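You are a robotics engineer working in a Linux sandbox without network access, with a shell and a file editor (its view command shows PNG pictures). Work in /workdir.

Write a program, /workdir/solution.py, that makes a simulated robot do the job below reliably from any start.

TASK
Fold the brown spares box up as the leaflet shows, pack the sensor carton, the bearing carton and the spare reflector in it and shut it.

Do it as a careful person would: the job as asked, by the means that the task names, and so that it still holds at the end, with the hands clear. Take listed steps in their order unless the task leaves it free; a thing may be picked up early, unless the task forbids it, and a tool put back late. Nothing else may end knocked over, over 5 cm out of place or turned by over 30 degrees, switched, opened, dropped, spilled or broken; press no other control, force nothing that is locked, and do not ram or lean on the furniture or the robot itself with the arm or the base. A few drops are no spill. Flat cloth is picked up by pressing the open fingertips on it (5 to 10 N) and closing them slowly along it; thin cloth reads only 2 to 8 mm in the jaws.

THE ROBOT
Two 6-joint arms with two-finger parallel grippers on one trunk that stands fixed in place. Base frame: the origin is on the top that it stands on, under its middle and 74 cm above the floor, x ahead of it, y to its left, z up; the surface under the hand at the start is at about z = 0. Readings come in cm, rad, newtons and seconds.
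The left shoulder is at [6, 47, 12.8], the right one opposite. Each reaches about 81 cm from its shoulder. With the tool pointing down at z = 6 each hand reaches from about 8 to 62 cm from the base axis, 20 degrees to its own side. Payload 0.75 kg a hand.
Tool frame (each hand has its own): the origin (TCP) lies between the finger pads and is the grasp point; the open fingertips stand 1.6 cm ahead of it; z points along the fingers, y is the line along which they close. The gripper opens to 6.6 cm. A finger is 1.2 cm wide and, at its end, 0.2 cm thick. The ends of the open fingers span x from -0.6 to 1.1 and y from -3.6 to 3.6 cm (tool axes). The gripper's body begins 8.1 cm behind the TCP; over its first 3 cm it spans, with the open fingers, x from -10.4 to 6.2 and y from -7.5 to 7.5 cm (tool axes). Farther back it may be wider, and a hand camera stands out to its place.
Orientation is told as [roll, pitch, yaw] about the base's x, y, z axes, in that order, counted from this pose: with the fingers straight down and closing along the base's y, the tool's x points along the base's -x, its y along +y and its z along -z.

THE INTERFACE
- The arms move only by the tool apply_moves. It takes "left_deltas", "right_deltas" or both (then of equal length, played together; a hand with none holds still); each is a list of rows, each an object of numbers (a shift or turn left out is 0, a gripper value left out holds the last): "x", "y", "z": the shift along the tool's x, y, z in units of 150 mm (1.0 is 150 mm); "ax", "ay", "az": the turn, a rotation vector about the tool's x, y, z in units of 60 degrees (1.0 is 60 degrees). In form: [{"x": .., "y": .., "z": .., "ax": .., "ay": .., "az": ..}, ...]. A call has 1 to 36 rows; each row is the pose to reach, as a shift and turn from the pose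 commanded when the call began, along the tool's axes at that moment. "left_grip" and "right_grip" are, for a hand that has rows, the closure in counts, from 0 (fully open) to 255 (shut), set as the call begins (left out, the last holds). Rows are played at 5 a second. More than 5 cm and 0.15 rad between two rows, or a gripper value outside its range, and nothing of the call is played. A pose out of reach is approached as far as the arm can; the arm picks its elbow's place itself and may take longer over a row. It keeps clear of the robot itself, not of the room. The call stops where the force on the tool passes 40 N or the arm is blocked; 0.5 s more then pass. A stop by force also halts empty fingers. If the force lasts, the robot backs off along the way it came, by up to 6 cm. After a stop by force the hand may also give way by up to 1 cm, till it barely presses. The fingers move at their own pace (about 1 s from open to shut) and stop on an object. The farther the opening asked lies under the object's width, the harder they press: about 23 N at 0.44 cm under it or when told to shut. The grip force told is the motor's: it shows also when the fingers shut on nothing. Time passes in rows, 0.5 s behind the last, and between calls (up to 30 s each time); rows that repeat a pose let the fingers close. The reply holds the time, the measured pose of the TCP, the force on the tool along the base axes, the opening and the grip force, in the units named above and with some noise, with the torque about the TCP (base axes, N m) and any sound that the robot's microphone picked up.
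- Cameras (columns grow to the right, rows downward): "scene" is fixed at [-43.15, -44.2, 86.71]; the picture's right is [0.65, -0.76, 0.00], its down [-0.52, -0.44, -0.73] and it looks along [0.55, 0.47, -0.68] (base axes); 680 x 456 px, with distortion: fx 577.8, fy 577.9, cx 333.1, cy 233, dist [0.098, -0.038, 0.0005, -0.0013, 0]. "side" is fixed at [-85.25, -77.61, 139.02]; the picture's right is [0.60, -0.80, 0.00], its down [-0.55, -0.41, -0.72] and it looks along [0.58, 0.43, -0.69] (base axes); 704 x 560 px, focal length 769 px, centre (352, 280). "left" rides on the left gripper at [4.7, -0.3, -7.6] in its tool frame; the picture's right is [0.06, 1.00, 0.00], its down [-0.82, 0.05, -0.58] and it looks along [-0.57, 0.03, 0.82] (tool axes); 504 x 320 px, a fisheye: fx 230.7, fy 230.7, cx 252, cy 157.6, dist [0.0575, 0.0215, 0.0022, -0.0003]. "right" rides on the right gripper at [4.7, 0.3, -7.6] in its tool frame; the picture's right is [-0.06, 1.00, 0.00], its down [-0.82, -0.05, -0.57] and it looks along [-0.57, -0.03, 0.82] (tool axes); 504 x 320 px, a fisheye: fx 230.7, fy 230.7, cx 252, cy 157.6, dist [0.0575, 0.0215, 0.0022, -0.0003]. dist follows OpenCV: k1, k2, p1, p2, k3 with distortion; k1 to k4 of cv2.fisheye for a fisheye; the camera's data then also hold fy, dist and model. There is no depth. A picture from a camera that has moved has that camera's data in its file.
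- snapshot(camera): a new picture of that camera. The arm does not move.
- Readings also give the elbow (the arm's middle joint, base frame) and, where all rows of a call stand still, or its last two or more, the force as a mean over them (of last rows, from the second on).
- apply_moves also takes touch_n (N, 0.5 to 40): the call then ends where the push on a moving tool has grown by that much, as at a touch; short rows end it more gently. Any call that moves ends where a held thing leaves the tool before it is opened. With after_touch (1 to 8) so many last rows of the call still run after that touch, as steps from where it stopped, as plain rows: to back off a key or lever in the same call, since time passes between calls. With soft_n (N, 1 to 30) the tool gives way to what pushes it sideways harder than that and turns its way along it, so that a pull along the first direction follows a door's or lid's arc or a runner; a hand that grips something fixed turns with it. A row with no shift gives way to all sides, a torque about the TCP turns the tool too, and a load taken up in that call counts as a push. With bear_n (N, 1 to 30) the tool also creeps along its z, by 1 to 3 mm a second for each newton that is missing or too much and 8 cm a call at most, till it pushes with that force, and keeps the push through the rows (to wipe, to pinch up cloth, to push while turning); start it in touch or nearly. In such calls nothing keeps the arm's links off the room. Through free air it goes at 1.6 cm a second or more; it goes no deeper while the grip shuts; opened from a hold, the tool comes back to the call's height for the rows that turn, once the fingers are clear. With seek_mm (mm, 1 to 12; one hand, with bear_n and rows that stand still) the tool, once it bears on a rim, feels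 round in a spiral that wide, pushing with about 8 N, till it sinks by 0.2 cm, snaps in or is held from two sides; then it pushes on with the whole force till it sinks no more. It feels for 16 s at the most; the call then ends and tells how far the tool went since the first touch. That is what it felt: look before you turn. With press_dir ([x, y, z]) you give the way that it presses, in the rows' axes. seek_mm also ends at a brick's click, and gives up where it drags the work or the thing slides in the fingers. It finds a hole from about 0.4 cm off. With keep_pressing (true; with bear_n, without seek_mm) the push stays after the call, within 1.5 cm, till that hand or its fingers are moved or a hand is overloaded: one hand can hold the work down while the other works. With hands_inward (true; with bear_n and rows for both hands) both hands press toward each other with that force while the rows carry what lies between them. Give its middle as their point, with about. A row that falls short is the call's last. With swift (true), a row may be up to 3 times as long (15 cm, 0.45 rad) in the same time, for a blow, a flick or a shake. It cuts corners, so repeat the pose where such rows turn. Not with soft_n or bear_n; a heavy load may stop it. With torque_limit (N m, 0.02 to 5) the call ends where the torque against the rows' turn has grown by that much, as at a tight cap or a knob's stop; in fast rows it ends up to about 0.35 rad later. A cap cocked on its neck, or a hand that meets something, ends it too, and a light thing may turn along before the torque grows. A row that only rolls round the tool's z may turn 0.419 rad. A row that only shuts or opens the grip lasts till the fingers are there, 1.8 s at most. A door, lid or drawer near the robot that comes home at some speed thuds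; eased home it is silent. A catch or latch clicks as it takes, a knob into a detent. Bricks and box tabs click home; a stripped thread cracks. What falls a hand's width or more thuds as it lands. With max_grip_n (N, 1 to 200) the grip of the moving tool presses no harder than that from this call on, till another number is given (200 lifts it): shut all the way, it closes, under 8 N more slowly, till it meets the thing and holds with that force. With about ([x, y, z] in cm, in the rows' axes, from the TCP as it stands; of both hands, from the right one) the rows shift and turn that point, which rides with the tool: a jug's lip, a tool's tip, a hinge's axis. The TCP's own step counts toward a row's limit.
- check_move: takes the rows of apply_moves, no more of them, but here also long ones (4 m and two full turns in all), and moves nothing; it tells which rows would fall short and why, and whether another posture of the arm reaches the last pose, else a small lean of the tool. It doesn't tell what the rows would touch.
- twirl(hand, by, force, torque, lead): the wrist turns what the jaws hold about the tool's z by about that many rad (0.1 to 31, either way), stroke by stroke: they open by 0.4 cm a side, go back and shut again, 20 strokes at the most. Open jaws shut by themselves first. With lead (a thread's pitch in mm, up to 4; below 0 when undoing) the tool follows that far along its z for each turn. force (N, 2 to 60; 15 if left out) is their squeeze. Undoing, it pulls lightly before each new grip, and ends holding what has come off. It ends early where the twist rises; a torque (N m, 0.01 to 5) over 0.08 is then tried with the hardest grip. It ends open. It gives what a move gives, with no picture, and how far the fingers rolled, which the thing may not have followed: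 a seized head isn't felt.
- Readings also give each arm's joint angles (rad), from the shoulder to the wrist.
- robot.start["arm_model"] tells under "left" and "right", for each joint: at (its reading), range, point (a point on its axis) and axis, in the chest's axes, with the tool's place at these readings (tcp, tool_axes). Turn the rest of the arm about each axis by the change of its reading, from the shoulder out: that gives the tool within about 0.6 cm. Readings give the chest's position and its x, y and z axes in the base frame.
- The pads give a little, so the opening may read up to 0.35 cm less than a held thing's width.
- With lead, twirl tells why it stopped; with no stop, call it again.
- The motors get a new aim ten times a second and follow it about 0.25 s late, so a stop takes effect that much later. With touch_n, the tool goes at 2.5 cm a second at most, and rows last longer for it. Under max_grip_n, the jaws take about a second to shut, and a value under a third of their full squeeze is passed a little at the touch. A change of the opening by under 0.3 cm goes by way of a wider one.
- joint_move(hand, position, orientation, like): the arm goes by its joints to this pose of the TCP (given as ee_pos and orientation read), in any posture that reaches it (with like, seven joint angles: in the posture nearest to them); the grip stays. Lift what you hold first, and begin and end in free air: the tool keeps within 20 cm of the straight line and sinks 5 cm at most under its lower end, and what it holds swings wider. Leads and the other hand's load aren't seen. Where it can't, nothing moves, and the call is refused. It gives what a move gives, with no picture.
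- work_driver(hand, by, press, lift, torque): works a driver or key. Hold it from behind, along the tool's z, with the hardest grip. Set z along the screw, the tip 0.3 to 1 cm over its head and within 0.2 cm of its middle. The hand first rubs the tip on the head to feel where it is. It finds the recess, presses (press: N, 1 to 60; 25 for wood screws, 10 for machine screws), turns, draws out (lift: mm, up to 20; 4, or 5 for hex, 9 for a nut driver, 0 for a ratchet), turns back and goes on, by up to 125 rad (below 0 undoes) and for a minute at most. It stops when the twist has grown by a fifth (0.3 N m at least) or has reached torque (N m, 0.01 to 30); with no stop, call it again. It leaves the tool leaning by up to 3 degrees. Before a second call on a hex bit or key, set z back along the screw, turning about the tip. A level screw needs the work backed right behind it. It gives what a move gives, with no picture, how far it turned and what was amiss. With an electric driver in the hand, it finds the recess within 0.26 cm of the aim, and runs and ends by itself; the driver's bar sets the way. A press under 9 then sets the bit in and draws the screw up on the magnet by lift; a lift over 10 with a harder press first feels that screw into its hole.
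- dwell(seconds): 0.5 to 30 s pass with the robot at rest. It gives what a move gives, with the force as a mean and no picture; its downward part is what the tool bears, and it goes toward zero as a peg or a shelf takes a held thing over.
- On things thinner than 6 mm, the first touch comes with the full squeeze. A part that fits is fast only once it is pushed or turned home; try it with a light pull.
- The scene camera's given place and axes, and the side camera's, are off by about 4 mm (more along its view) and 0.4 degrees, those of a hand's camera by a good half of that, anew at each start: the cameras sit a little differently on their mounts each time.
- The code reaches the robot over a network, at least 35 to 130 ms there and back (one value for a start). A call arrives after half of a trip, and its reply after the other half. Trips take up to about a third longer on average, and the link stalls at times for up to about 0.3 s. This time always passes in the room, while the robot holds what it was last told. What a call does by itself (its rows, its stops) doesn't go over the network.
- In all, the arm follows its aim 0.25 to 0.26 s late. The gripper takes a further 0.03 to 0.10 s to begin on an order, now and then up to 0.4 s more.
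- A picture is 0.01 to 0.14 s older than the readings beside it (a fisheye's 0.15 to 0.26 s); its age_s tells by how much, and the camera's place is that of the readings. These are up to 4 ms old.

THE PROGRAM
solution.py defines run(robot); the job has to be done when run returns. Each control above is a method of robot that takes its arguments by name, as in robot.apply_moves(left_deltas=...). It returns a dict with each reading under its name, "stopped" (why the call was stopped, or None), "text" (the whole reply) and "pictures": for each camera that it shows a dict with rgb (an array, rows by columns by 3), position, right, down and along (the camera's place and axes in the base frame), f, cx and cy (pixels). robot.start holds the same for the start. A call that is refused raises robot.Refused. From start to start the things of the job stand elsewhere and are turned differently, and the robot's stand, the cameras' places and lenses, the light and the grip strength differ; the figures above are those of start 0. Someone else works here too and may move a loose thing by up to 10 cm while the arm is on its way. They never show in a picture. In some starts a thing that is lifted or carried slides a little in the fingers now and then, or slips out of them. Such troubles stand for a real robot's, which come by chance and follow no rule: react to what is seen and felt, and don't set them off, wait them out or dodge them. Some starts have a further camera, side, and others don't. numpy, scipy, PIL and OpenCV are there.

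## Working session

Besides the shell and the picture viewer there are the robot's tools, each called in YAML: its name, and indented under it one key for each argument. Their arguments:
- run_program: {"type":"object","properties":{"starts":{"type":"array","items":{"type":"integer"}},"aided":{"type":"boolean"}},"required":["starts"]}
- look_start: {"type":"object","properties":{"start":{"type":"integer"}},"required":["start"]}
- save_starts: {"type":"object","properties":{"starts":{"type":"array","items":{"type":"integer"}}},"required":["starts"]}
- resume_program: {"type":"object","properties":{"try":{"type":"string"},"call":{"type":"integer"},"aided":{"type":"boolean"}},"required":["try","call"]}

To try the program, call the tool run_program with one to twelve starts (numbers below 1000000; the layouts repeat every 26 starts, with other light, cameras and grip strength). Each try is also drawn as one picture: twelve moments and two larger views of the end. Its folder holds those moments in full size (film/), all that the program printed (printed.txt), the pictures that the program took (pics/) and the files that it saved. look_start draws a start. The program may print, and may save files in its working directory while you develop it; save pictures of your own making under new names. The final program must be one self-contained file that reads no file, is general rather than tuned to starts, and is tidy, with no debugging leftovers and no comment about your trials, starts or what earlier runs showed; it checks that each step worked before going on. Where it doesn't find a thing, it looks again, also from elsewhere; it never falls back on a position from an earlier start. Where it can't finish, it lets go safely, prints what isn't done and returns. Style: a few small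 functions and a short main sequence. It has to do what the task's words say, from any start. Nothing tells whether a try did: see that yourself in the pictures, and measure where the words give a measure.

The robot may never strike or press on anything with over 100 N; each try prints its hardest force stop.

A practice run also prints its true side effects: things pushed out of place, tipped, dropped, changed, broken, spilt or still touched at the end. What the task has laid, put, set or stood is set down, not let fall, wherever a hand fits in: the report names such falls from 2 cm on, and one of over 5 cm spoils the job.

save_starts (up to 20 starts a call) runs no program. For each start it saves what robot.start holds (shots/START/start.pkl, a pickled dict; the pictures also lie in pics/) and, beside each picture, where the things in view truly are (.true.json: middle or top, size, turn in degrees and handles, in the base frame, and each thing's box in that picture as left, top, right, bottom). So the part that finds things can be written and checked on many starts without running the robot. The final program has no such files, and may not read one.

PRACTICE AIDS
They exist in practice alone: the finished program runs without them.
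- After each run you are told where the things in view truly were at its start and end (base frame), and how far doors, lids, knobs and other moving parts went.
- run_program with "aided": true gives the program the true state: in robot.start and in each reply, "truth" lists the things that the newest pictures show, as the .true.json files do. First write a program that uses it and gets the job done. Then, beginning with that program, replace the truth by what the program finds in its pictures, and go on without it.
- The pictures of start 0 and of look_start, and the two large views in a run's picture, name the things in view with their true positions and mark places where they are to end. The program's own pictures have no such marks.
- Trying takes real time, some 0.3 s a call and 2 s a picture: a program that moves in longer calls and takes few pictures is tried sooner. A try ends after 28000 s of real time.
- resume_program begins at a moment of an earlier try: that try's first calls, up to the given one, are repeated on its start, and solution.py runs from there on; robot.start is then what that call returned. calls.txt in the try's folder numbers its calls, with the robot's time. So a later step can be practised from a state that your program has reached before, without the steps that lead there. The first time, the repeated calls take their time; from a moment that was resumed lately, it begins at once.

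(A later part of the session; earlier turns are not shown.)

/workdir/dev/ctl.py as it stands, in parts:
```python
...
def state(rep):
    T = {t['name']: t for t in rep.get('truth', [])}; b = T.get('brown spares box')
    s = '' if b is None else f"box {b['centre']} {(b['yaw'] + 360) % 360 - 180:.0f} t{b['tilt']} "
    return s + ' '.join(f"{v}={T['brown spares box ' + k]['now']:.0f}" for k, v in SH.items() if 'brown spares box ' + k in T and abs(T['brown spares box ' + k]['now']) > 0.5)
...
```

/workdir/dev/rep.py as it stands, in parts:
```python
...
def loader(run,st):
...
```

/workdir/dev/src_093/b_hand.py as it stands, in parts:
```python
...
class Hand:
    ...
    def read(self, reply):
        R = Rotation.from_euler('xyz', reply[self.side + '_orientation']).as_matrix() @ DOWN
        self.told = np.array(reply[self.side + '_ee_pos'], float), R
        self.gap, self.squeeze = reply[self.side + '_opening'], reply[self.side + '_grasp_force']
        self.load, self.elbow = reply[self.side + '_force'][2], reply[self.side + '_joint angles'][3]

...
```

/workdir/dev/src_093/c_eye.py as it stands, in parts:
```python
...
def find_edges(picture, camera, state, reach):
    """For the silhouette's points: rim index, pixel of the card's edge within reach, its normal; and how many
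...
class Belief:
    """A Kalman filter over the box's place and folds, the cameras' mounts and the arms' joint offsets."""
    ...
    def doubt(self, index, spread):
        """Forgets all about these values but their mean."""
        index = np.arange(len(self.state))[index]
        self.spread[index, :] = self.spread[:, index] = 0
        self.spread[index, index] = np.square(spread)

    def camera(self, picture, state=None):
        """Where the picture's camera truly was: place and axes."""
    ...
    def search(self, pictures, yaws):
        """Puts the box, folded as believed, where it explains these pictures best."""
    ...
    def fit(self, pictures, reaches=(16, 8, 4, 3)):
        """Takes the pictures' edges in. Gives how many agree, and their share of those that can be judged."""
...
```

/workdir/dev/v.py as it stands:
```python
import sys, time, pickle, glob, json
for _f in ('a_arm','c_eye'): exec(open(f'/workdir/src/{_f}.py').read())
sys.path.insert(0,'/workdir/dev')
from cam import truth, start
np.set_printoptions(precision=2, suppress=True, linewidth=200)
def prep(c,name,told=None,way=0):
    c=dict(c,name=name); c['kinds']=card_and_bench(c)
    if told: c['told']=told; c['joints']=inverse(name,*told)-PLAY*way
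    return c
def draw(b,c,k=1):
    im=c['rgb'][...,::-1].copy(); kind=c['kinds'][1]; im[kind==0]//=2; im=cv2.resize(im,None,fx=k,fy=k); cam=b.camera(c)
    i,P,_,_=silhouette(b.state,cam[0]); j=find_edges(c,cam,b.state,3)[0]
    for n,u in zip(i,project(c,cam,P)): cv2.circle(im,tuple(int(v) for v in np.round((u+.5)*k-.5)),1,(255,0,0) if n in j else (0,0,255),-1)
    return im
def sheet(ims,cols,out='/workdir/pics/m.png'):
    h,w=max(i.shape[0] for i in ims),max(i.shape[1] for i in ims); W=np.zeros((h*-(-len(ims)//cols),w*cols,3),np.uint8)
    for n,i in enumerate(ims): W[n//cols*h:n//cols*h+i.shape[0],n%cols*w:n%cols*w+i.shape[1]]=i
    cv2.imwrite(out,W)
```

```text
truly, at the start (base frame, cm): brown spares box middle [13.7, -15.3, 0.2], turned 174.0 degrees; sensor carton middle [15.1, 12.5, 1.5], turned 113.0 degrees; brown spares box inside top [13.7, -15.4, 0.3], turned 174.0 degrees; bearing carton middle [22.6, 15.2, 1.4], turned 113.0 degrees; spare reflector middle [30.1, 17.9, 1.3], turned 106.0 degrees; brown spares box left front ear middle [25.9, -5.8, 0.2], turned to -0.0 degrees (shut 90.0, open 0.0); leaflet middle [48.0, -24.8, 13.3], turned -106.0 degrees; brown spares box left side middle [24.7, -16.4, 0.2], turned to 0.0 degrees (shut 90.0, open 0.0); orange wiper middle [35.2, 35.7, 1.9], its own corners [[25.3, 33.6, 2.6], [26.5, 41.3, 0.1], [45.1, 45.6, 0.1], [32.3, 31.3, 1.0]], 28% lying open; spares tray middle [22.6, 15.2, 0.7], turned 110.0 degrees; brown spares box left back ear middle [23.6, -26.9, 0.2], turned to 0.0 degrees (shut 90.0, open 0.0); brown spares box front wall middle [14.9, -4.7, 0.2], turned to -0.0 degrees (shut 90.0, open 0.0); brown spares box wall top middle [15.2, -2.0, 0.2], turned to -0.0 degrees (shut 90.0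, open 0.0); brown spares box inner wall middle [15.5, 0.7, 0.2], turned to 0.0 degrees (shut 90.0, open 0.0); blue t-shirt middle [57.1, 37.6, 4.6], its own corners (two of the hem, then the upper outer ends) [[47.3, 41.9, 0.2], [50.5, 40.1, 0.1], [47.4, 33.6, 3.1], [47.5, 35.1, 0.4]], the middle of its top edge [63.0, 35.5, 7.9], 13% lying open; brown spares box back wall middle [12.6, -25.8, 0.2], turned to -0.0 degrees (shut 90.0, open 0.0)
truly, at the end (base frame, cm): brown spares box middle [19.8, -6.3, 0.2], turned -179.0 degrees; sensor carton middle [16.9, -9.5, 1.4], turned -179.0 degrees; brown spares box inside top [19.8, -6.4, 0.3], turned -179.0 degrees; bearing carton middle [24.0, -6.8, 1.3], turned 90.0 degrees; spare reflector middle [16.9, -4.0, 1.2], turned -179.0 degrees; orange wiper middle [35.2, 35.7, 1.9], its own corners [[25.3, 33.6, 2.6], [26.5, 41.3, 0.1], [45.1, 45.6, 0.1], [32.3, 31.3, 1.0]], 28% lying open; leaflet middle [48.5, -24.9, 13.3], turned -104.0 degrees; blue t-shirt middle [57.1, 37.6, 4.6], its own corners (two of the hem, then the upper outer ends) [[47.3, 41.9, 0.2], [50.5, 40.1, 0.1], [47.4, 33.6, 3.1], [47.5, 35.1, 0.4]], the middle of its top edge [63.0, 35.5, 7.9], 13% lying open; brown spares box left back ear middle [26.0, -14.0, 2.6], turned to 89.4 degrees (shut 90.0, open 0.0); brown spares box back wall middle [20.0, -14.5, 2.6], turned to 87.8 degrees (shut 90.0, open 0.0); brown spares box right back ear middle [14.0, -14.2, 2.6], turned to 89.4 degrees (shut 90.0, open 0.0); spares tray middle [22.6, 15.2, 0.7], turned 110.0 degrees; brown spares box lid middle [19.9, -7.0, 4.7], turned to 94.4 degrees (shut 90.0, open 0.0); brown spares box left lid wing middle [28.1, -6.6, 2.8], turned to 89.6 degrees (shut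 90.0, open 0.0); brown spares box left side middle [28.5, -6.1, 2.6], turned to 89.6 degrees (shut 90.0, open 0.0); brown spares box right lid wing middle [11.6, -6.9, 2.8], turned to 87.8 degrees (shut 90.0, open 0.0)
truly, parts that move: brown spares box left front ear turns from 90 (shut) to 0 (open) degrees: -0 at the start, -0.9 to 147.5 on the way, 89.6 at the end; brown spares box left side turns from 90 (shut) to 0 (open) degrees: 0 at the start, 0 to 132.2 on the way, 89.6 at the end; brown spares box left back ear turns from 90 (shut) to 0 (open) degrees: 0 at the start, -1.7 to 150.2 on the way, 89.4 at the end; brown spares box front wall turns from 90 (shut) to 0 (open) degrees: -0 at the start, -2.3 to 90.6 on the way, 89.5 at the end; brown spares box wall top turns from 90 (shut) to 0 (open) degrees: -0 at the start, -0.4 to 97.7 on the way, 80.7 at the end; brown spares box inner wall turns from 90 (shut) to 0 (open) degrees: 0 at the start, 0 to 107.6 on the way, 98.3 at the end; brown spares box back wall turns from 90 (shut) to 0 (open) degrees: -0 at the start, -1.6 to 90.6 on the way, 87.8 at the end; brown spares box left lid wing turns from 90 (shut) to 0 (open) degrees: 0 at the start, 0 to 151.3 on the way, 89.6 at the end

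start 247: the program ran to its end; ended at 1259 s after 571 calls; force stops 0; side effects: none; picture: runs/094_start247/film.png
truly, at the start (base frame, cm): brown spares box middle [7.9, -15.1, 0.2], turned -178.0 degrees; sensor carton middle [16.8, 13.7, 1.5], turned 109.0 degrees; brown spares box inside top [7.9, -15.3, 0.3], turned -178.0 degrees; bearing carton middle [24.5, 16.0, 1.4], turned 109.0 degrees; spare reflector middle [32.1, 18.2, 1.3], turned 102.0 degrees; leaflet middle [48.2, -26.8, 13.3], turned -74.0 degrees; brown spares box left side middle [18.9, -14.8, 0.2], turned to 0.0 degrees (shut 90.0, open 0.0); spares tray middle [24.5, 16.0, 0.7], turned 106.0 degrees; brown spares box left front ear middle [18.6, -4.1, 0.2], turned to -0.0 degrees (shut 90.0, open 0.0); brown spares box left back ear middle [19.2, -25.4, 0.2], turned to 0.0 degrees (shut 90.0, open 0.0); orange wiper middle [35.2, 35.7, 1.9], its own corners [[25.3, 33.6, 2.6], [26.5, 41.3, 0.1], [45.1, 45.6, 0.1], [32.3, 31.2, 1.0]], 28% lying open; brown spares box front wall middle [7.6, -4.6, 0.2], turned to -0.0 degrees (shut 90.0, open 0.0); brown spares box wall top middle [7.5, -1.8, 0.2], turned to -0.0 degrees (shut 90.0, open 0.0); brown spares box left lid wing middle [18.5, -35.8, 0.2], turned to 0.0 degrees (shut 90.0, open 0.0); brown spares box back wall middle [8.2, -25.7, 0.2], turned to -0.0 degrees (shut 90.0, open 0.0); brown spares box inner wall middle [7.5, 0.9, 0.2], turned to 0.0 degrees (shut 90.0, open 0.0)
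truly, at the end (base frame, cm): brown spares box middle [18.9, -6.1, 0.2], turned -179.0 degrees; sensor carton middle [16.3, -9.4, 1.4], turned -179.0 degrees; brown spares box inside top [18.9, -6.3, 0.3], turned -179.0 degrees; bearing carton middle [23.3, -6.6, 1.3], turned 91.0 degrees; spare reflector middle [16.1, -3.9, 1.2], turned -179.0 degrees; orange wiper middle [35.2, 35.7, 1.9], its own corners [[25.3, 33.6, 2.6], [26.5, 41.3, 0.1], [45.1, 45.6, 0.1], [32.3, 31.2, 1.0]], 28% lying open; leaflet middle [48.2, -26.8, 13.3], turned -74.0 degrees; blue t-shirt middle [57.2, 37.6, 4.6], its own corners (two of the hem, then the upper outer ends) [[47.3, 41.9, 0.2], [50.5, 40.0, 0.1], [47.5, 33.6, 3.1], [47.5, 35.1, 0.4]], the middle of its top edge [63.0, 35.4, 7.9], 13% lying open; brown spares box left back ear middle [25.0, -13.8, 2.6], turned to 89.7 degrees (shut 90.0, open 0.0); brown spares box back wall middle [19.1, -14.4, 2.6], turned to 87.5 degrees (shut 90.0, open 0.0); spares tray middle [24.5, 16.0, 0.7], turned 106.0 degrees; brown spares box lid middle [18.9, -6.8, 4.6], turned to 94.8 degrees (shut 90.0, open 0.0); brown spares box left lid wing middle [27.1, -6.4, 2.8], turned to 88.3 degrees (shut 90.0, open 0.0); brown spares box left side middle [27.5, -6.0, 2.6], turned to 89.6 degrees (shut 90.0, open 0.0); brown spares box right lid wing middle [10.6, -6.8, 2.8], turned to 87.8 degrees (shut 90.0, open 0.0); brown spares box right side middle [10.2, -6.3, 2.6], turned to 89.6 degrees (shut 90.0, open 0.0)
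truly, parts that move: brown spares box left side turns from 90 (shut) to 0 (open) degrees: 0 at the start, 0 to 131.1 on the way, 89.6 at the end; brown spares box left front ear turns from 90 (shut) to 0 (open) degrees: -0 at the start, -0.4 to 150.6 on the way, 89.6 at the end; brown spares box left back ear turns from 90 (shut) to 0 (open) degrees: 0 at the start, 0 to 148.7 on the way, 89.7 at the end; brown spares box front wall turns from 90 (shut) to 0 (open) degrees: -0 at the start, -2.3 to 90.6 on the way, 89.5 at the end; brown spares box wall top turns from 90 (shut) to 0 (open) degrees: -0 at the start, -0.4 to 97.7 on the way, 79.7 at the end; brown spares box left lid wing turns from 90 (shut) to 0 (open) degrees: 0 at the start, -0.1 to 155.2 on the way, 88.3 at the end; brown spares box back wall turns from 90 (shut) to 0 (open) degrees: -0 at the start, -1.6 to 90.6 on the way, 87.5 at the end; brown spares box inner wall turns from 90 (shut) to 0 (open) degrees: 0 at the start, 0 to 106.9 on the way, 99.3 at the end

start 249: the program ran to its end; ended at 1216 s after 571 calls; force stops 0; side effects: none; picture: runs/094_start249/film.png
truly, at the start (base frame, cm): brown spares box middle [15.8, -18.7, 0.2], turned -177.0 degrees; sensor carton middle [12.3, 29.0, 1.5], turned 1.0 degrees; brown spares box inside top [15.8, -18.9, 0.3], turned -177.0 degrees; bearing carton middle [12.0, 21.0, 1.4], turned 1.0 degrees; spare reflector middle [11.7, 13.0, 1.3], turned -6.0 degrees; brown spares box left front ear middle [26.3, -7.5, 0.2], turned to -0.0 degrees (shut 90.0, open 0.0); brown spares box inner wall middle [15.1, -2.7, 0.2], turned to 0.0 degrees (shut 90.0, open 0.0); brown spares box wall top middle [15.2, -5.4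, 0.2], turned to -0.0 degrees (shut 90.0, open 0.0); brown spares box front wall middle [15.3, -8.2, 0.2], turned to -0.0 degrees (shut 90.0, open 0.0); brown spares box left side middle [26.8, -18.2, 0.2], turned to 0.0 degrees (shut 90.0, open 0.0); orange wiper middle [35.2, 35.7, 1.9], its own corners [[25.3, 33.6, 2.6], [26.5, 41.3, 0.1], [45.1, 45.6, 0.1], [32.3, 31.3, 1.0]], 28% lying open; leaflet middle [48.2, -18.6, 13.3], turned -82.0 degrees; brown spares box right front ear middle [4.3, -8.5, 0.2], turned to -0.0 degrees (shut 90.0, open 0.0); brown spares box left back ear middle [27.3, -28.7, 0.2], turned to 0.0 degrees (shut 90.0, open 0.0); spares tray middle [12.0, 21.0, 0.7], turned -2.0 degrees; blue t-shirt middle [57.1, 37.6, 4.6], its own corners (two of the hem, then the upper outer ends) [[47.3, 41.9, 0.2], [50.5, 40.1, 0.1], [47.4, 33.6, 3.1], [47.5, 35.1, 0.4]], the middle of its top edge [63.0, 35.5, 7.9], 13% lying open
truly, at the end (base frame, cm): brown spares box middle [19.1, -5.5, 0.2], turned 180.0 degrees; sensor carton middle [15.7, -8.9, 1.4], turned 0.0 degrees; brown spares box inside top [19.1, -5.7, 0.3], turned 180.0 degrees; bearing carton middle [23.2, -6.1, 1.3], turned -2.0 degrees; spare reflector middle [15.7, -3.2, 1.2], turned -2.0 degrees; orange wiper middle [35.2, 35.7, 1.9], its own corners [[25.3, 33.6, 2.6], [26.5, 41.3, 0.1], [45.1, 45.6, 0.1], [32.3, 31.3, 1.0]], 28% lying open; blue t-shirt middle [57.1, 37.6, 4.6], its own corners (two of the hem, then the upper outer ends) [[47.3, 41.9, 0.2], [50.5, 40.1, 0.1], [47.4, 33.6, 3.1], [47.5, 35.1, 0.4]], the middle of its top edge [63.0, 35.5, 7.9], 13% lying open; leaflet middle [48.2, -18.6, 13.3], turned -82.0 degrees; brown spares box left back ear middle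 [25.0, -13.4, 2.6], turned to 89.4 degrees (shut 90.0, open 0.0); brown spares box back wall middle [19.0, -13.8, 2.6], turned to 87.5 degrees (shut 90.0, open 0.0); brown spares box right back ear middle [13.0, -13.3, 2.6], turned to 89.4 degrees (shut 90.0, open 0.0); spares tray middle [12.0, 21.0, 0.7], turned -2.0 degrees; brown spares box lid middle [19.1, -6.3, 4.7], turned to 94.1 degrees (shut 90.0, open 0.0); brown spares box left lid wing middle [27.3, -6.1, 2.9], turned to 87.8 degrees (shut 90.0, open 0.0); brown spares box left side middle [27.7, -5.6, 2.6], turned to 89.6 degrees (shut 90.0, open 0.0); brown spares box right lid wing middle [10.9, -5.9, 2.9], turned to 89.7 degrees (shut 90.0, open 0.0)
truly, parts that move: brown spares box left front ear turns from 90 (shut) to 0 (open) degrees: -0 at the start, -1.5 to 149.6 on the way, 89.6 at the end; brown spares box inner wall turns from 90 (shut) to 0 (open) degrees: 0 at the start, 0 to 106.7 on the way, 100 at the end; brown spares box wall top turns from 90 (shut) to 0 (open) degrees: -0 at the start, -0.4 to 97.8 on the way, 79 at the end; brown spares box front wall turns from 90 (shut) to 0 (open) degrees: -0 at the start, -0.7 to 90.6 on the way, 89.5 at the end; brown spares box left side turns from 90 (shut) to 0 (open) degrees: 0 at the start, 0 to 132.5 on the way, 89.6 at the end; brown spares box right front ear turns from 90 (shut) to 0 (open) degrees: -0 at the start, -1.1 to 149 on the way, 89.6 at the end; brown spares box left back ear turns from 90 (shut) to 0 (open) degrees: 0 at the start, -0.5 to 148.7 on the way, 89.4 at the end; brown spares box back wall turns from 90 (shut) to 0 (open) degrees: -0 at the start, -1.5 to 90.5 on the way, 87.5 at the end

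start 251: the program ran to its end; ended at 1279 s after 580 calls; force stops 0; side effects: none; picture: runs/094_start251/film.png
truly, at the start (base frame, cm): brown spares box middle [10.3, -19.7, 0.2], turned 172.0 degrees; sensor carton middle [9.0, 15.0, 1.5], turned 93.0 degrees; brown spares box inside top [10.3, -19.9, 0.3], turned 172.0 degrees; bearing carton middle [17.0, 14.9, 1.4], turned 93.0 degrees; spare reflector middle [25.0, 14.9, 1.3], turned 86.0 degrees; leaflet middle [47.4, -16.3, 13.3], turned -103.0 degrees; brown spares box left front ear middle [22.7, -10.6, 0.2], turned to -0.0 degrees (shut 90.0, open 0.0); brown spares box left side middle [21.3, -21.2, 0.2], turned to 0.0 degrees (shut 90.0, open 0.0); brown spares box front wall middle [11.7, -9.3, 0.2], turned to -0.0 degrees (shut 90.0, open 0.0); brown spares box wall top middle [12.1, -6.6, 0.2], turned to -0.0 degrees (shut 90.0, open 0.0); spares tray middle [17.0, 14.9, 0.7], turned 90.0 degrees; brown spares box left back ear middle [19.8, -31.6, 0.2], turned to 0.0 degrees (shut 90.0, open 0.0); brown spares box inner wall middle [12.4, -3.9, 0.2], turned to 0.0 degrees (shut 90.0, open 0.0); orange wiper middle [35.2, 35.7, 1.9], its own corners [[25.3, 33.6, 2.6], [26.5, 41.3, 0.1], [45.1, 45.6, 0.1], [32.3, 31.2, 1.0]], 28% lying open; brown spares box back wall middle [8.9, -30.2, 0.2], turned to -0.0 degrees (shut 90.0, open 0.0); brown spares box left lid wing middle [17.4, -41.8, 0.2], turned to 0.0 degrees (shut 90.0, open 0.0)
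truly, at the end (base frame, cm): brown spares box middle [19.8, -6.1, 0.2], turned -179.0 degrees; sensor carton middle [17.5, -9.1, 1.4], turned -180.0 degrees; brown spares box inside top [19.8, -6.3, 0.3], turned -179.0 degrees; bearing carton middle [24.5, -6.1, 1.3], turned 91.0 degrees; spare reflector middle [16.6, -3.9, 1.2], turned 1.0 degrees; orange wiper middle [35.2, 35.7, 1.9], its own corners [[25.3, 33.6, 2.6], [26.5, 41.3, 0.1], [45.1, 45.6, 0.1], [32.3, 31.2, 1.0]], 28% lying open; blue t-shirt middle [57.2, 37.6, 4.6], its own corners (two of the hem, then the upper outer ends) [[47.3, 41.9, 0.2], [50.5, 40.0, 0.1], [47.5, 33.6, 3.1], [47.5, 35.1, 0.4]], the middle of its top edge [63.0, 35.4, 7.9], 13% lying open; brown spares box left back ear middle [25.9, -13.8, 2.6], turned to 89.4 degrees (shut 90.0, open 0.0); brown spares box back wall middle [19.9, -14.4, 2.6], turned to 87.5 degrees (shut 90.0, open 0.0); leaflet middle [48.6, -16.0, 13.3], turned -100.0 degrees; brown spares box right back ear middle [13.9, -14.0, 2.6], turned to 89.4 degrees (shut 90.0, open 0.0); brown spares box lid middle [19.8, -6.8, 4.7], turned to 94.5 degrees (shut 90.0, open 0.0); brown spares box left lid wing middle [28.0, -6.4, 2.8], turned to 88.2 degrees (shut 90.0, open 0.0); spares tray middle [17.0, 14.9, 0.7], turned 90.0 degrees; brown spares box left side middle [28.4, -5.9, 2.6], turned to 89.6 degrees (shut 90.0, open 0.0); brown spares box right lid wing middle [11.5, -6.7, 2.8], turned to 89.0 degrees (shut 90.0, open 0.0)
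truly, parts that move: brown spares box left front ear turns from 90 (shut) to 0 (open) degrees: -0 at the start, -0.6 to 147.9 on the way, 89.6 at the end; brown spares box left side turns from 90 (shut) to 0 (open) degrees: 0 at the start, 0 to 129.8 on the way, 89.6 at the end; brown spares box front wall turns from 90 (shut) to 0 (open) degrees: -0 at the start, -1.2 to 90.6 on the way, 89.5 at the end; brown spares box wall top turns from 90 (shut) to 0 (open) degrees: -0 at the start, -0.4 to 98.1 on the way, 80 at the end; brown spares box left back ear turns from 90 (shut) to 0 (open) degrees: 0 at the start, -0.4 to 149.6 on the way, 89.4 at the end; brown spares box inner wall turns from 90 (shut) to 0 (open) degrees: 0 at the start, 0 to 108.7 on the way, 99 at the end; brown spares box back wall turns from 90 (shut) to 0 (open) degrees: -0 at the start, -1.7 to 90.5 on the way, 87.5 at the end; brown spares box left lid wing turns from 90 (shut) to 0 (open) degrees: 0 at the start, 0 to 147.2 on the way, 88.2 at the end

start 253: the program ran to its end; ended at 1268 s after 581 calls; force stops 0; side effects: none; picture: runs/094_start253/film.png
truly, at the start (base frame, cm): brown spares box middle [17.9, -19.7, 0.2], turned 142.0 degrees; sensor carton middle [14.5, 24.5, 1.5], turned 8.0 degrees; brown spares box inside top [17.8, -19.8, 0.3], turned 142.0 degrees; bearing carton middle [15.2, 16.5, 1.4], turned 8.0 degrees; spare reflector middle [15.9, 8.5, 1.3], turned 1.0 degrees; leaflet middle [48.2, -20.0, 13.3], turned -88.0 degrees; brown spares box left front ear middle [33.3, -18.1, 0.2], turned to -0.0 degrees (shut 90.0, open 0.0); brown spares box wall top middle [26.1, -9.2, 0.2], turned to -0.0 degrees (shut 90.0, open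 0.0); brown spares box front wall middle [24.5, -11.4, 0.2], turned to -0.0 degrees (shut 90.0, open 0.0); brown spares box inner wall middle [27.8, -7.1, 0.2], turned to 0.0 degrees (shut 90.0, open 0.0); brown spares box left side middle [26.7, -26.5, 0.2], turned to 0.0 degrees (shut 90.0, open 0.0); brown spares box right front ear middle [15.8, -4.4, 0.2], turned to -0.0 degrees (shut 90.0, open 0.0); spares tray middle [15.2, 16.5, 0.7], turned 5.0 degrees; brown spares box right side middle [9.2, -12.9, 0.2], turned to 0.0 degrees (shut 90.0, open 0.0); brown spares box left back ear middle [20.2, -34.8, 0.2], turned to 0.0 degrees (shut 90.0, open 0.0); brown spares box back wall middle [11.4, -28.0, 0.2], turned to -0.0 degrees (shut 90.0, open 0.0)
truly, at the end (base frame, cm): brown spares box middle [19.1, -5.4, 0.2], turned -180.0 degrees; sensor carton middle [15.8, -8.5, 1.4], turned 1.0 degrees; brown spares box inside top [19.1, -5.5, 0.3], turned -180.0 degrees; bearing carton middle [23.4, -5.7, 1.3], turned 0.0 degrees; spare reflector middle [15.8, -3.2, 1.2], turned 0.0 degrees; orange wiper middle [35.2, 35.7, 1.9], its own corners [[25.3, 33.6, 2.6], [26.5, 41.3, 0.1], [45.1, 45.6, 0.1], [32.3, 31.3, 1.0]], 28% lying open; leaflet middle [48.2, -20.0, 13.3], turned -88.0 degrees; blue t-shirt middle [57.1, 37.6, 4.6], its own corners (two of the hem, then the upper outer ends) [[47.3, 41.9, 0.2], [50.5, 40.1, 0.1], [47.4, 33.6, 3.1], [47.5, 35.1, 0.4]], the middle of its top edge [63.0, 35.5, 7.9], 13% lying open; brown spares box left back ear middle [25.1, -13.2, 2.6], turned to 89.8 degrees (shut 90.0, open 0.0); brown spares box back wall middle [19.1, -13.6, 2.6], turned to 87.5 degrees (shut 90.0, open 0.0); brown spares box right back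 ear middle [13.1, -13.2, 2.6], turned to 89.8 degrees (shut 90.0, open 0.0); spares tray middle [15.2, 16.6, 0.7], turned 5.0 degrees; brown spares box lid middle [19.1, -6.1, 4.6], turned to 94.8 degrees (shut 90.0, open 0.0); brown spares box left lid wing middle [27.3, -5.8, 2.8], turned to 90.1 degrees (shut 90.0, open 0.0); brown spares box left side middle [27.8, -5.4, 2.6], turned to 89.6 degrees (shut 90.0, open 0.0); brown spares box right lid wing middle [10.9, -5.8, 2.8], turned to 89.1 degrees (shut 90.0, open 0.0)
truly, parts that move: brown spares box left front ear turns from 90 (shut) to 0 (open) degrees: -0 at the start, -1.3 to 150 on the way, 89.6 at the end; brown spares box wall top turns from 90 (shut) to 0 (open) degrees: -0 at the start, -0.3 to 98.3 on the way, 80.1 at the end; brown spares box front wall turns from 90 (shut) to 0 (open) degrees: -0 at the start, -2 to 90.6 on the way, 89.5 at the end; brown spares box inner wall turns from 90 (shut) to 0 (open) degrees: 0 at the start, 0 to 109.1 on the way, 98.9 at the end; brown spares box left side turns from 90 (shut) to 0 (open) degrees: 0 at the start, 0 to 132.1 on the way, 89.6 at the end; brown spares box right front ear turns from 90 (shut) to 0 (open) degrees: -0 at the start, -1.2 to 147.9 on the way, 89.6 at the end; brown spares box right side turns from 90 (shut) to 0 (open) degrees: 0 at the start, 0 to 130 on the way, 89.6 at the end; brown spares box left back ear turns from 90 (shut) to 0 (open) degrees: 0 at the start, -0.4 to 149.8 on the way, 89.8 at the end

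start 255: the program ran to its end; ended at 1237 s after 572 calls; force stops 0; side effects: none; picture: runs/094_start255/film.png
truly, at the start (base frame, cm): brown spares box middle [16.1, -13.6, 0.2], turned -178.0 degrees; sensor carton middle [9.9, 24.0, 1.5], turned 81.0 degrees; brown spares box inside top [16.1, -13.8, 0.3], turned -178.0 degrees; bearing carton middle [17.8, 22.4, 1.4], turned 81.0 degrees; spare reflector middle [25.6, 20.8, 1.3], turned 74.0 degrees; leaflet middle [49.9, -12.4, 13.3], turned -94.0 degrees; brown spares box left front ear middle [26.7, -2.4, 0.2], turned to -0.0 degrees (shut 90.0, open 0.0); brown spares box left side middle [27.1, -13.2, 0.2], turned to 0.0 degrees (shut 90.0, open 0.0); brown spares box left back ear middle [27.5, -23.7, 0.2], turned to 0.0 degrees (shut 90.0, open 0.0); brown spares box front wall middle [15.6, -3.0, 0.2], turned to -0.0 degrees (shut 90.0, open 0.0); brown spares box wall top middle [15.5, -0.3, 0.2], turned to -0.0 degrees (shut 90.0, open 0.0); brown spares box inner wall middle [15.4, 2.4, 0.2], turned to 0.0 degrees (shut 90.0, open 0.0); spares tray middle [17.8, 22.4, 0.7], turned 78.0 degrees; brown spares box back wall middle [16.5, -24.2, 0.2], turned to -0.0 degrees (shut 90.0, open 0.0); brown spares box left lid wing middle [27.0, -34.1, 0.2], turned to 0.0 degrees (shut 90.0, open 0.0); brown spares box right front ear middle [4.6, -3.3, 0.2], turned to -0.0 degrees (shut 90.0, open 0.0)
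truly, at the end (base frame, cm): brown spares box middle [18.9, -5.9, 0.2], turned 180.0 degrees; sensor carton middle [16.6, -9.3, 1.4], turned -177.0 degrees; brown spares box inside top [18.9, -6.1, 0.3], turned 180.0 degrees; bearing carton middle [23.3, -6.2, 1.3], turned 90.0 degrees; spare reflector middle [15.6, -4.2, 1.2], turned 0.0 degrees; orange wiper middle [35.2, 45.7, 1.9], its own corners [[25.3, 43.6, 2.6], [26.5, 51.3, 0.1], [45.1, 55.6, 0.1], [32.3, 41.3, 1.0]], 28% lying open; blue t-shirt middle [57.1, 47.6, 4.6], its own corners (two of the hem, then the upper outer ends) [[47.3, 51.9, 0.2], [50.5, 50.1, 0.1], [47.4, 43.6, 3.1], [47.5, 45.1, 0.4]], the middle of its top edge [63.0, 45.5, 7.9], 13% lying open; brown spares box left back ear middle [24.8, -13.7, 2.6], turned to 89.7 degrees (shut 90.0, open 0.0); spares tray middle [17.8, 22.4, 0.7], turned 78.0 degrees; brown spares box back wall middle [18.9, -14.2, 2.6], turned to 87.5 degrees (shut 90.0, open 0.0); brown spares box right back ear middle [12.9, -13.7, 2.6], turned to 89.7 degrees (shut 90.0, open 0.0); leaflet middle [49.9, -12.4, 13.3], turned -94.0 degrees; brown spares box lid middle [18.9, -6.6, 4.6], turned to 94.8 degrees (shut 90.0, open 0.0); brown spares box left lid wing middle [27.2, -6.4, 2.8], turned to 87.8 degrees (shut 90.0, open 0.0); brown spares box left side middle [27.5, -5.9, 2.6], turned to 89.7 degrees (shut 90.0, open 0.0); brown spares box right lid wing middle [10.6, -6.4, 2.8], turned to 87.9 degrees (shut 90.0, open 0.0)
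truly, parts that move: brown spares box left front ear turns from 90 (shut) to 0 (open) degrees: -0 at the start, -1.2 to 146.3 on the way, 89.6 at the end; brown spares box left side turns from 90 (shut) to 0 (open) degrees: 0 at the start, 0 to 131.3 on the way, 89.7 at the end; brown spares box left back ear turns from 90 (shut) to 0 (open) degrees: 0 at the start, 0 to 146.8 on the way, 89.7 at the end; brown spares box front wall turns from 90 (shut) to 0 (open) degrees: -0 at the start, -1.8 to 90.6 on the way, 89.5 at the end; brown spares box wall top turns from 90 (shut) to 0 (open) degrees: -0 at the start, -0.4 to 97.4 on the way, 79.7 at the end; brown spares box inner wall turns from 90 (shut) to 0 (open) degrees: 0 at the start, 0 to 106.5 on the way, 99.3 at the end; brown spares box back wall turns from 90 (shut) to 0 (open) degrees: -0 at the start, -1.4 to 90.7 on the way, 87.5 at the end; brown spares box left lid wing turns from 90 (shut) to 0 (open) degrees: 0 at the start, 0 to 145.9 on the way, 87.8 at the end

start 257: the program ran to its end; ended at 1324 s after 613 calls; force stops 0; side effects: none; picture: runs/094_start257/film.png
truly, at the start (base frame, cm): brown spares box middle [18.3, -20.4, 0.2], turned 145.0 degrees; sensor carton middle [12.6, 15.4, 1.5], turned -178.0 degrees; brown spares box inside top [18.2, -20.6, 0.3], turned 145.0 degrees; bearing carton middle [12.8, 23.4, 1.4], turned -178.0 degrees; spare reflector middle [13.0, 31.4, 1.3], turned 175.0 degrees; brown spares box inner wall middle [27.6, -7.4, 0.2], turned to 0.0 degrees (shut 90.0, open 0.0); brown spares box wall top middle [26.0, -9.6, 0.2], turned to -0.0 degrees (shut 90.0, open 0.0); brown spares box left front ear middle [33.5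, -18.1, 0.2], turned to -0.0 degrees (shut 90.0, open 0.0); orange wiper middle [35.2, 35.7, 1.9], its own corners [[25.3, 33.6, 2.6], [26.5, 41.3, 0.1], [45.1, 45.6, 0.1], [32.3, 31.3, 1.0]], 28% lying open; brown spares box front wall middle [24.4, -11.8, 0.2], turned to -0.0 degrees (shut 90.0, open 0.0); leaflet middle [49.4, -24.5, 13.3], turned -89.0 degrees; brown spares box left side middle [27.3, -26.8, 0.2], turned to 0.0 degrees (shut 90.0, open 0.0); brown spares box right front ear middle [15.5, -5.3, 0.2], turned to -0.0 degrees (shut 90.0, open 0.0); blue t-shirt middle [57.1, 37.6, 4.6], its own corners (two of the hem, then the upper outer ends) [[47.3, 41.9, 0.2], [50.5, 40.1, 0.1], [47.4, 33.6, 3.1], [47.5, 35.1, 0.4]], the middle of its top edge [63.0, 35.5, 7.9], 13% lying open; spares tray middle [12.8, 23.4, 0.7], turned 179.0 degrees; brown spares box right side middle [9.2, -14.0, 0.2], turned to 0.0 degrees (shut 90.0, open 0.0)
truly, at the end (base frame, cm): brown spares box middle [19.6, -6.4, 0.2], turned -178.0 degrees; sensor carton middle [16.7, -9.8, 1.4], turned -177.0 degrees; brown spares box inside top [19.6, -6.6, 0.3], turned -178.0 degrees; bearing carton middle [24.5, -6.5, 1.3], turned -178.0 degrees; spare reflector middle [16.7, -4.3, 1.2], turned -178.0 degrees; orange wiper middle [35.2, 35.7, 1.9], its own corners [[25.3, 33.6, 2.6], [26.5, 41.3, 0.1], [45.1, 45.6, 0.1], [32.3, 31.3, 1.0]], 28% lying open; leaflet middle [49.4, -24.5, 13.3], turned -89.0 degrees; blue t-shirt middle [57.1, 37.6, 4.6], its own corners (two of the hem, then the upper outer ends) [[47.3, 41.9, 0.2], [50.5, 40.1, 0.1], [47.4, 33.6, 3.1], [47.5, 35.1, 0.4]], the middle of its top edge [63.0, 35.5, 7.9], 13% lying open; brown spares box left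 back ear middle [25.8, -14.1, 2.6], turned to 89.4 degrees (shut 90.0, open 0.0); brown spares box back wall middle [19.9, -14.7, 2.6], turned to 87.5 degrees (shut 90.0, open 0.0); brown spares box right back ear middle [13.9, -14.5, 2.6], turned to 89.4 degrees (shut 90.0, open 0.0); spares tray middle [12.8, 23.4, 0.7], turned 179.0 degrees; brown spares box lid middle [19.6, -7.1, 4.7], turned to 94.5 degrees (shut 90.0, open 0.0); brown spares box left lid wing middle [27.8, -6.6, 2.8], turned to 89.1 degrees (shut 90.0, open 0.0); brown spares box left side middle [28.2, -6.1, 2.6], turned to 89.6 degrees (shut 90.0, open 0.0); brown spares box right lid wing middle [11.4, -7.2, 2.8], turned to 89.0 degrees (shut 90.0, open 0.0)
truly, parts that move: brown spares box inner wall turns from 90 (shut) to 0 (open) degrees: 0 at the start, 0 to 106.3 on the way, 98.6 at the end; brown spares box wall top turns from 90 (shut) to 0 (open) degrees: -0 at the start, -0.3 to 98.1 on the way, 80.5 at the end; brown spares box left front ear turns from 90 (shut) to 0 (open) degrees: -0 at the start, -1.3 to 146.8 on the way, 89.6 at the end; brown spares box front wall turns from 90 (shut) to 0 (open) degrees: -0 at the start, -1.5 to 90.6 on the way, 89.5 at the end; brown spares box left side turns from 90 (shut) to 0 (open) degrees: 0 at the start, 0 to 131.6 on the way, 89.6 at the end; brown spares box right front ear turns from 90 (shut) to 0 (open) degrees: -0 at the start, -1 to 147.1 on the way, 89.6 at the end; brown spares box right side turns from 90 (shut) to 0 (open) degrees: 0 at the start, 0 to 130.9 on the way, 89.6 at the end; brown spares box left back ear turns from 90 (shut) to 0 (open) degrees: 0 at the start, -0.6 to 150.8 on the way, 89.4 at the end
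```

```bash
cd /workdir && cp solution.py dev/final_094.py; cat runs/094_*/printed.txt; ls runs/094_start237/pics | grep png | head -24 | tr '\n' ' '; python3 - <<'E'
import cv2,numpy as np,glob
F=sorted(glob.glob('/workdir/runs/094_start237/pics/*.png')); F=[f for f in F if '/000' not in f][:6]
ims=[cv2.resize(cv2.imread(f),(600,390)) for f in F]
cv2.imwrite('/tmp/m.png',np.vstack([np.hstack(ims[:3]),np.hstack(ims[3:])]))
E
```

```text
Not done: finding the blank, placing the blank, the sides, the ears, the front wall, the back wall, the wings, the flap, packing the sensor carton, packing the bearing carton, packing the spare reflector, shutting the lid, clearing the hands
000_left.png 000_right.png 000_scene.png 000_side.png 006_scene.png 009_right.png 010_scene.png 013_right.png 014_scene.png 025_scene.png 028_right.png 029_scene.png 032_right.png 033_scene.png 044_scene.png 047_right.png 048_scene.png 051_right.png 052_scene.png 063_scene.png 066_right.png 067_scene.png 070_right.png 071_scene.png 
```

View /tmp/m.png

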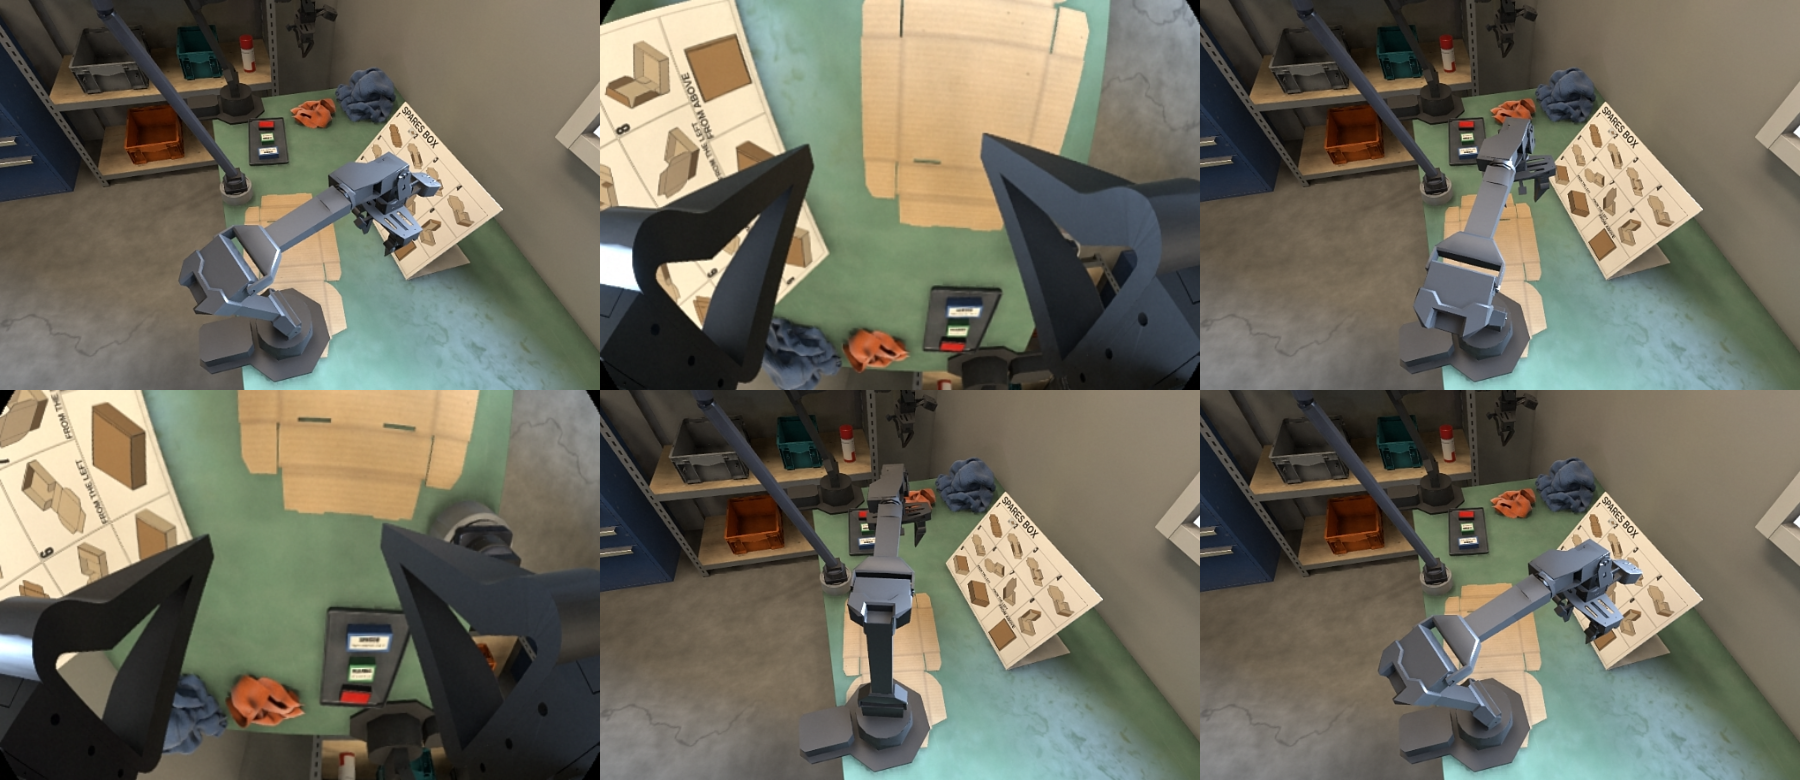

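save_starts:
  starts: [237]

```text
shots/237: start.pkl, pics/000_scene.true.json, pics/000_right.true.json, pics/000_left.true.json, pics/000_side.true.json
```

```bash
cd /workdir && cat > /tmp/r4.py <<'E'
__name__='x'
exec(open('/workdir/dev/rep.py').read())
load=loader('094',237); ims=[]
for N in (6,),(9,10),(13,14),(9,),(13,):
    b=Belief(); P=[load(n) for n in N]; b.state[:3]=(16.5,-17.5,0); b.search(P,np.arange(-180,180,5)); print(N,b.state[:3],end=' '); b.doubt(slice(0,3),[1.5,1.5,5]); print(b.fit(P),b.state[:3],[(len(e[0]),int(e[3])) for p in P for e in [find_edges(p,b.camera(p),b.state,3)]])
    if N==(9,10):
        for p in P:
            k=p['kinds'][1]; im=np.zeros(k.shape+(3,),np.uint8); im[k>0.6]=(0,140,220); im[(k>0)&(k<0.6)]=(200,200,200); im[k<0]=(0,120,0); ims+=[im,draw(b,p)]
sheet(ims,2)
p=load(6)['rgb']
for u,v in (300,200),(340,170),(400,300),(420,400),(500,350),(300,235),(370,290),(330,215),(100,300): print((u,v),p[v,u])
E
python3 /tmp/r4.py
```

```text
(6,) [ 13. -23. -10.] (np.int64(112), np.float64(0.7368421052631579)) [ 12.82 -22.87  -8.46] [(113, 40)]
(9, 10) [  9. -34. 170.] (np.int64(123), np.float64(0.5211864406779662)) [  9.55 -34.98 168.07] [(85, 56), (83, 58)]
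(13, 14) [ 35. -20. 120.] (np.int64(17), np.float64(0.049707602339181284)) [ 35.62 -19.63 120.6 ] [(3, 110), (18, 219)]
(9,) [  9. -20.  -5.] (np.int64(118), np.float64(0.8939393939393939)) [ 10.7  -21.98  -4.31] [(119, 14)]
(13,) [ 10. -22.  -5.] (np.int64(84), np.float64(0.9882352941176471)) [ 10.65 -22.13  -6.02] [(84, 1)]
(300, 200) [111 129  97]
(340, 170) [115 130  97]
(400, 300) [122 147 125]
(420, 400) [137 181 174]
(500, 350) [129 157 157]
(300, 235) [202 156 105]
(370, 290) [207 170 127]
(330, 215) [113 131  98]
(100, 300) [103  91  76]
```

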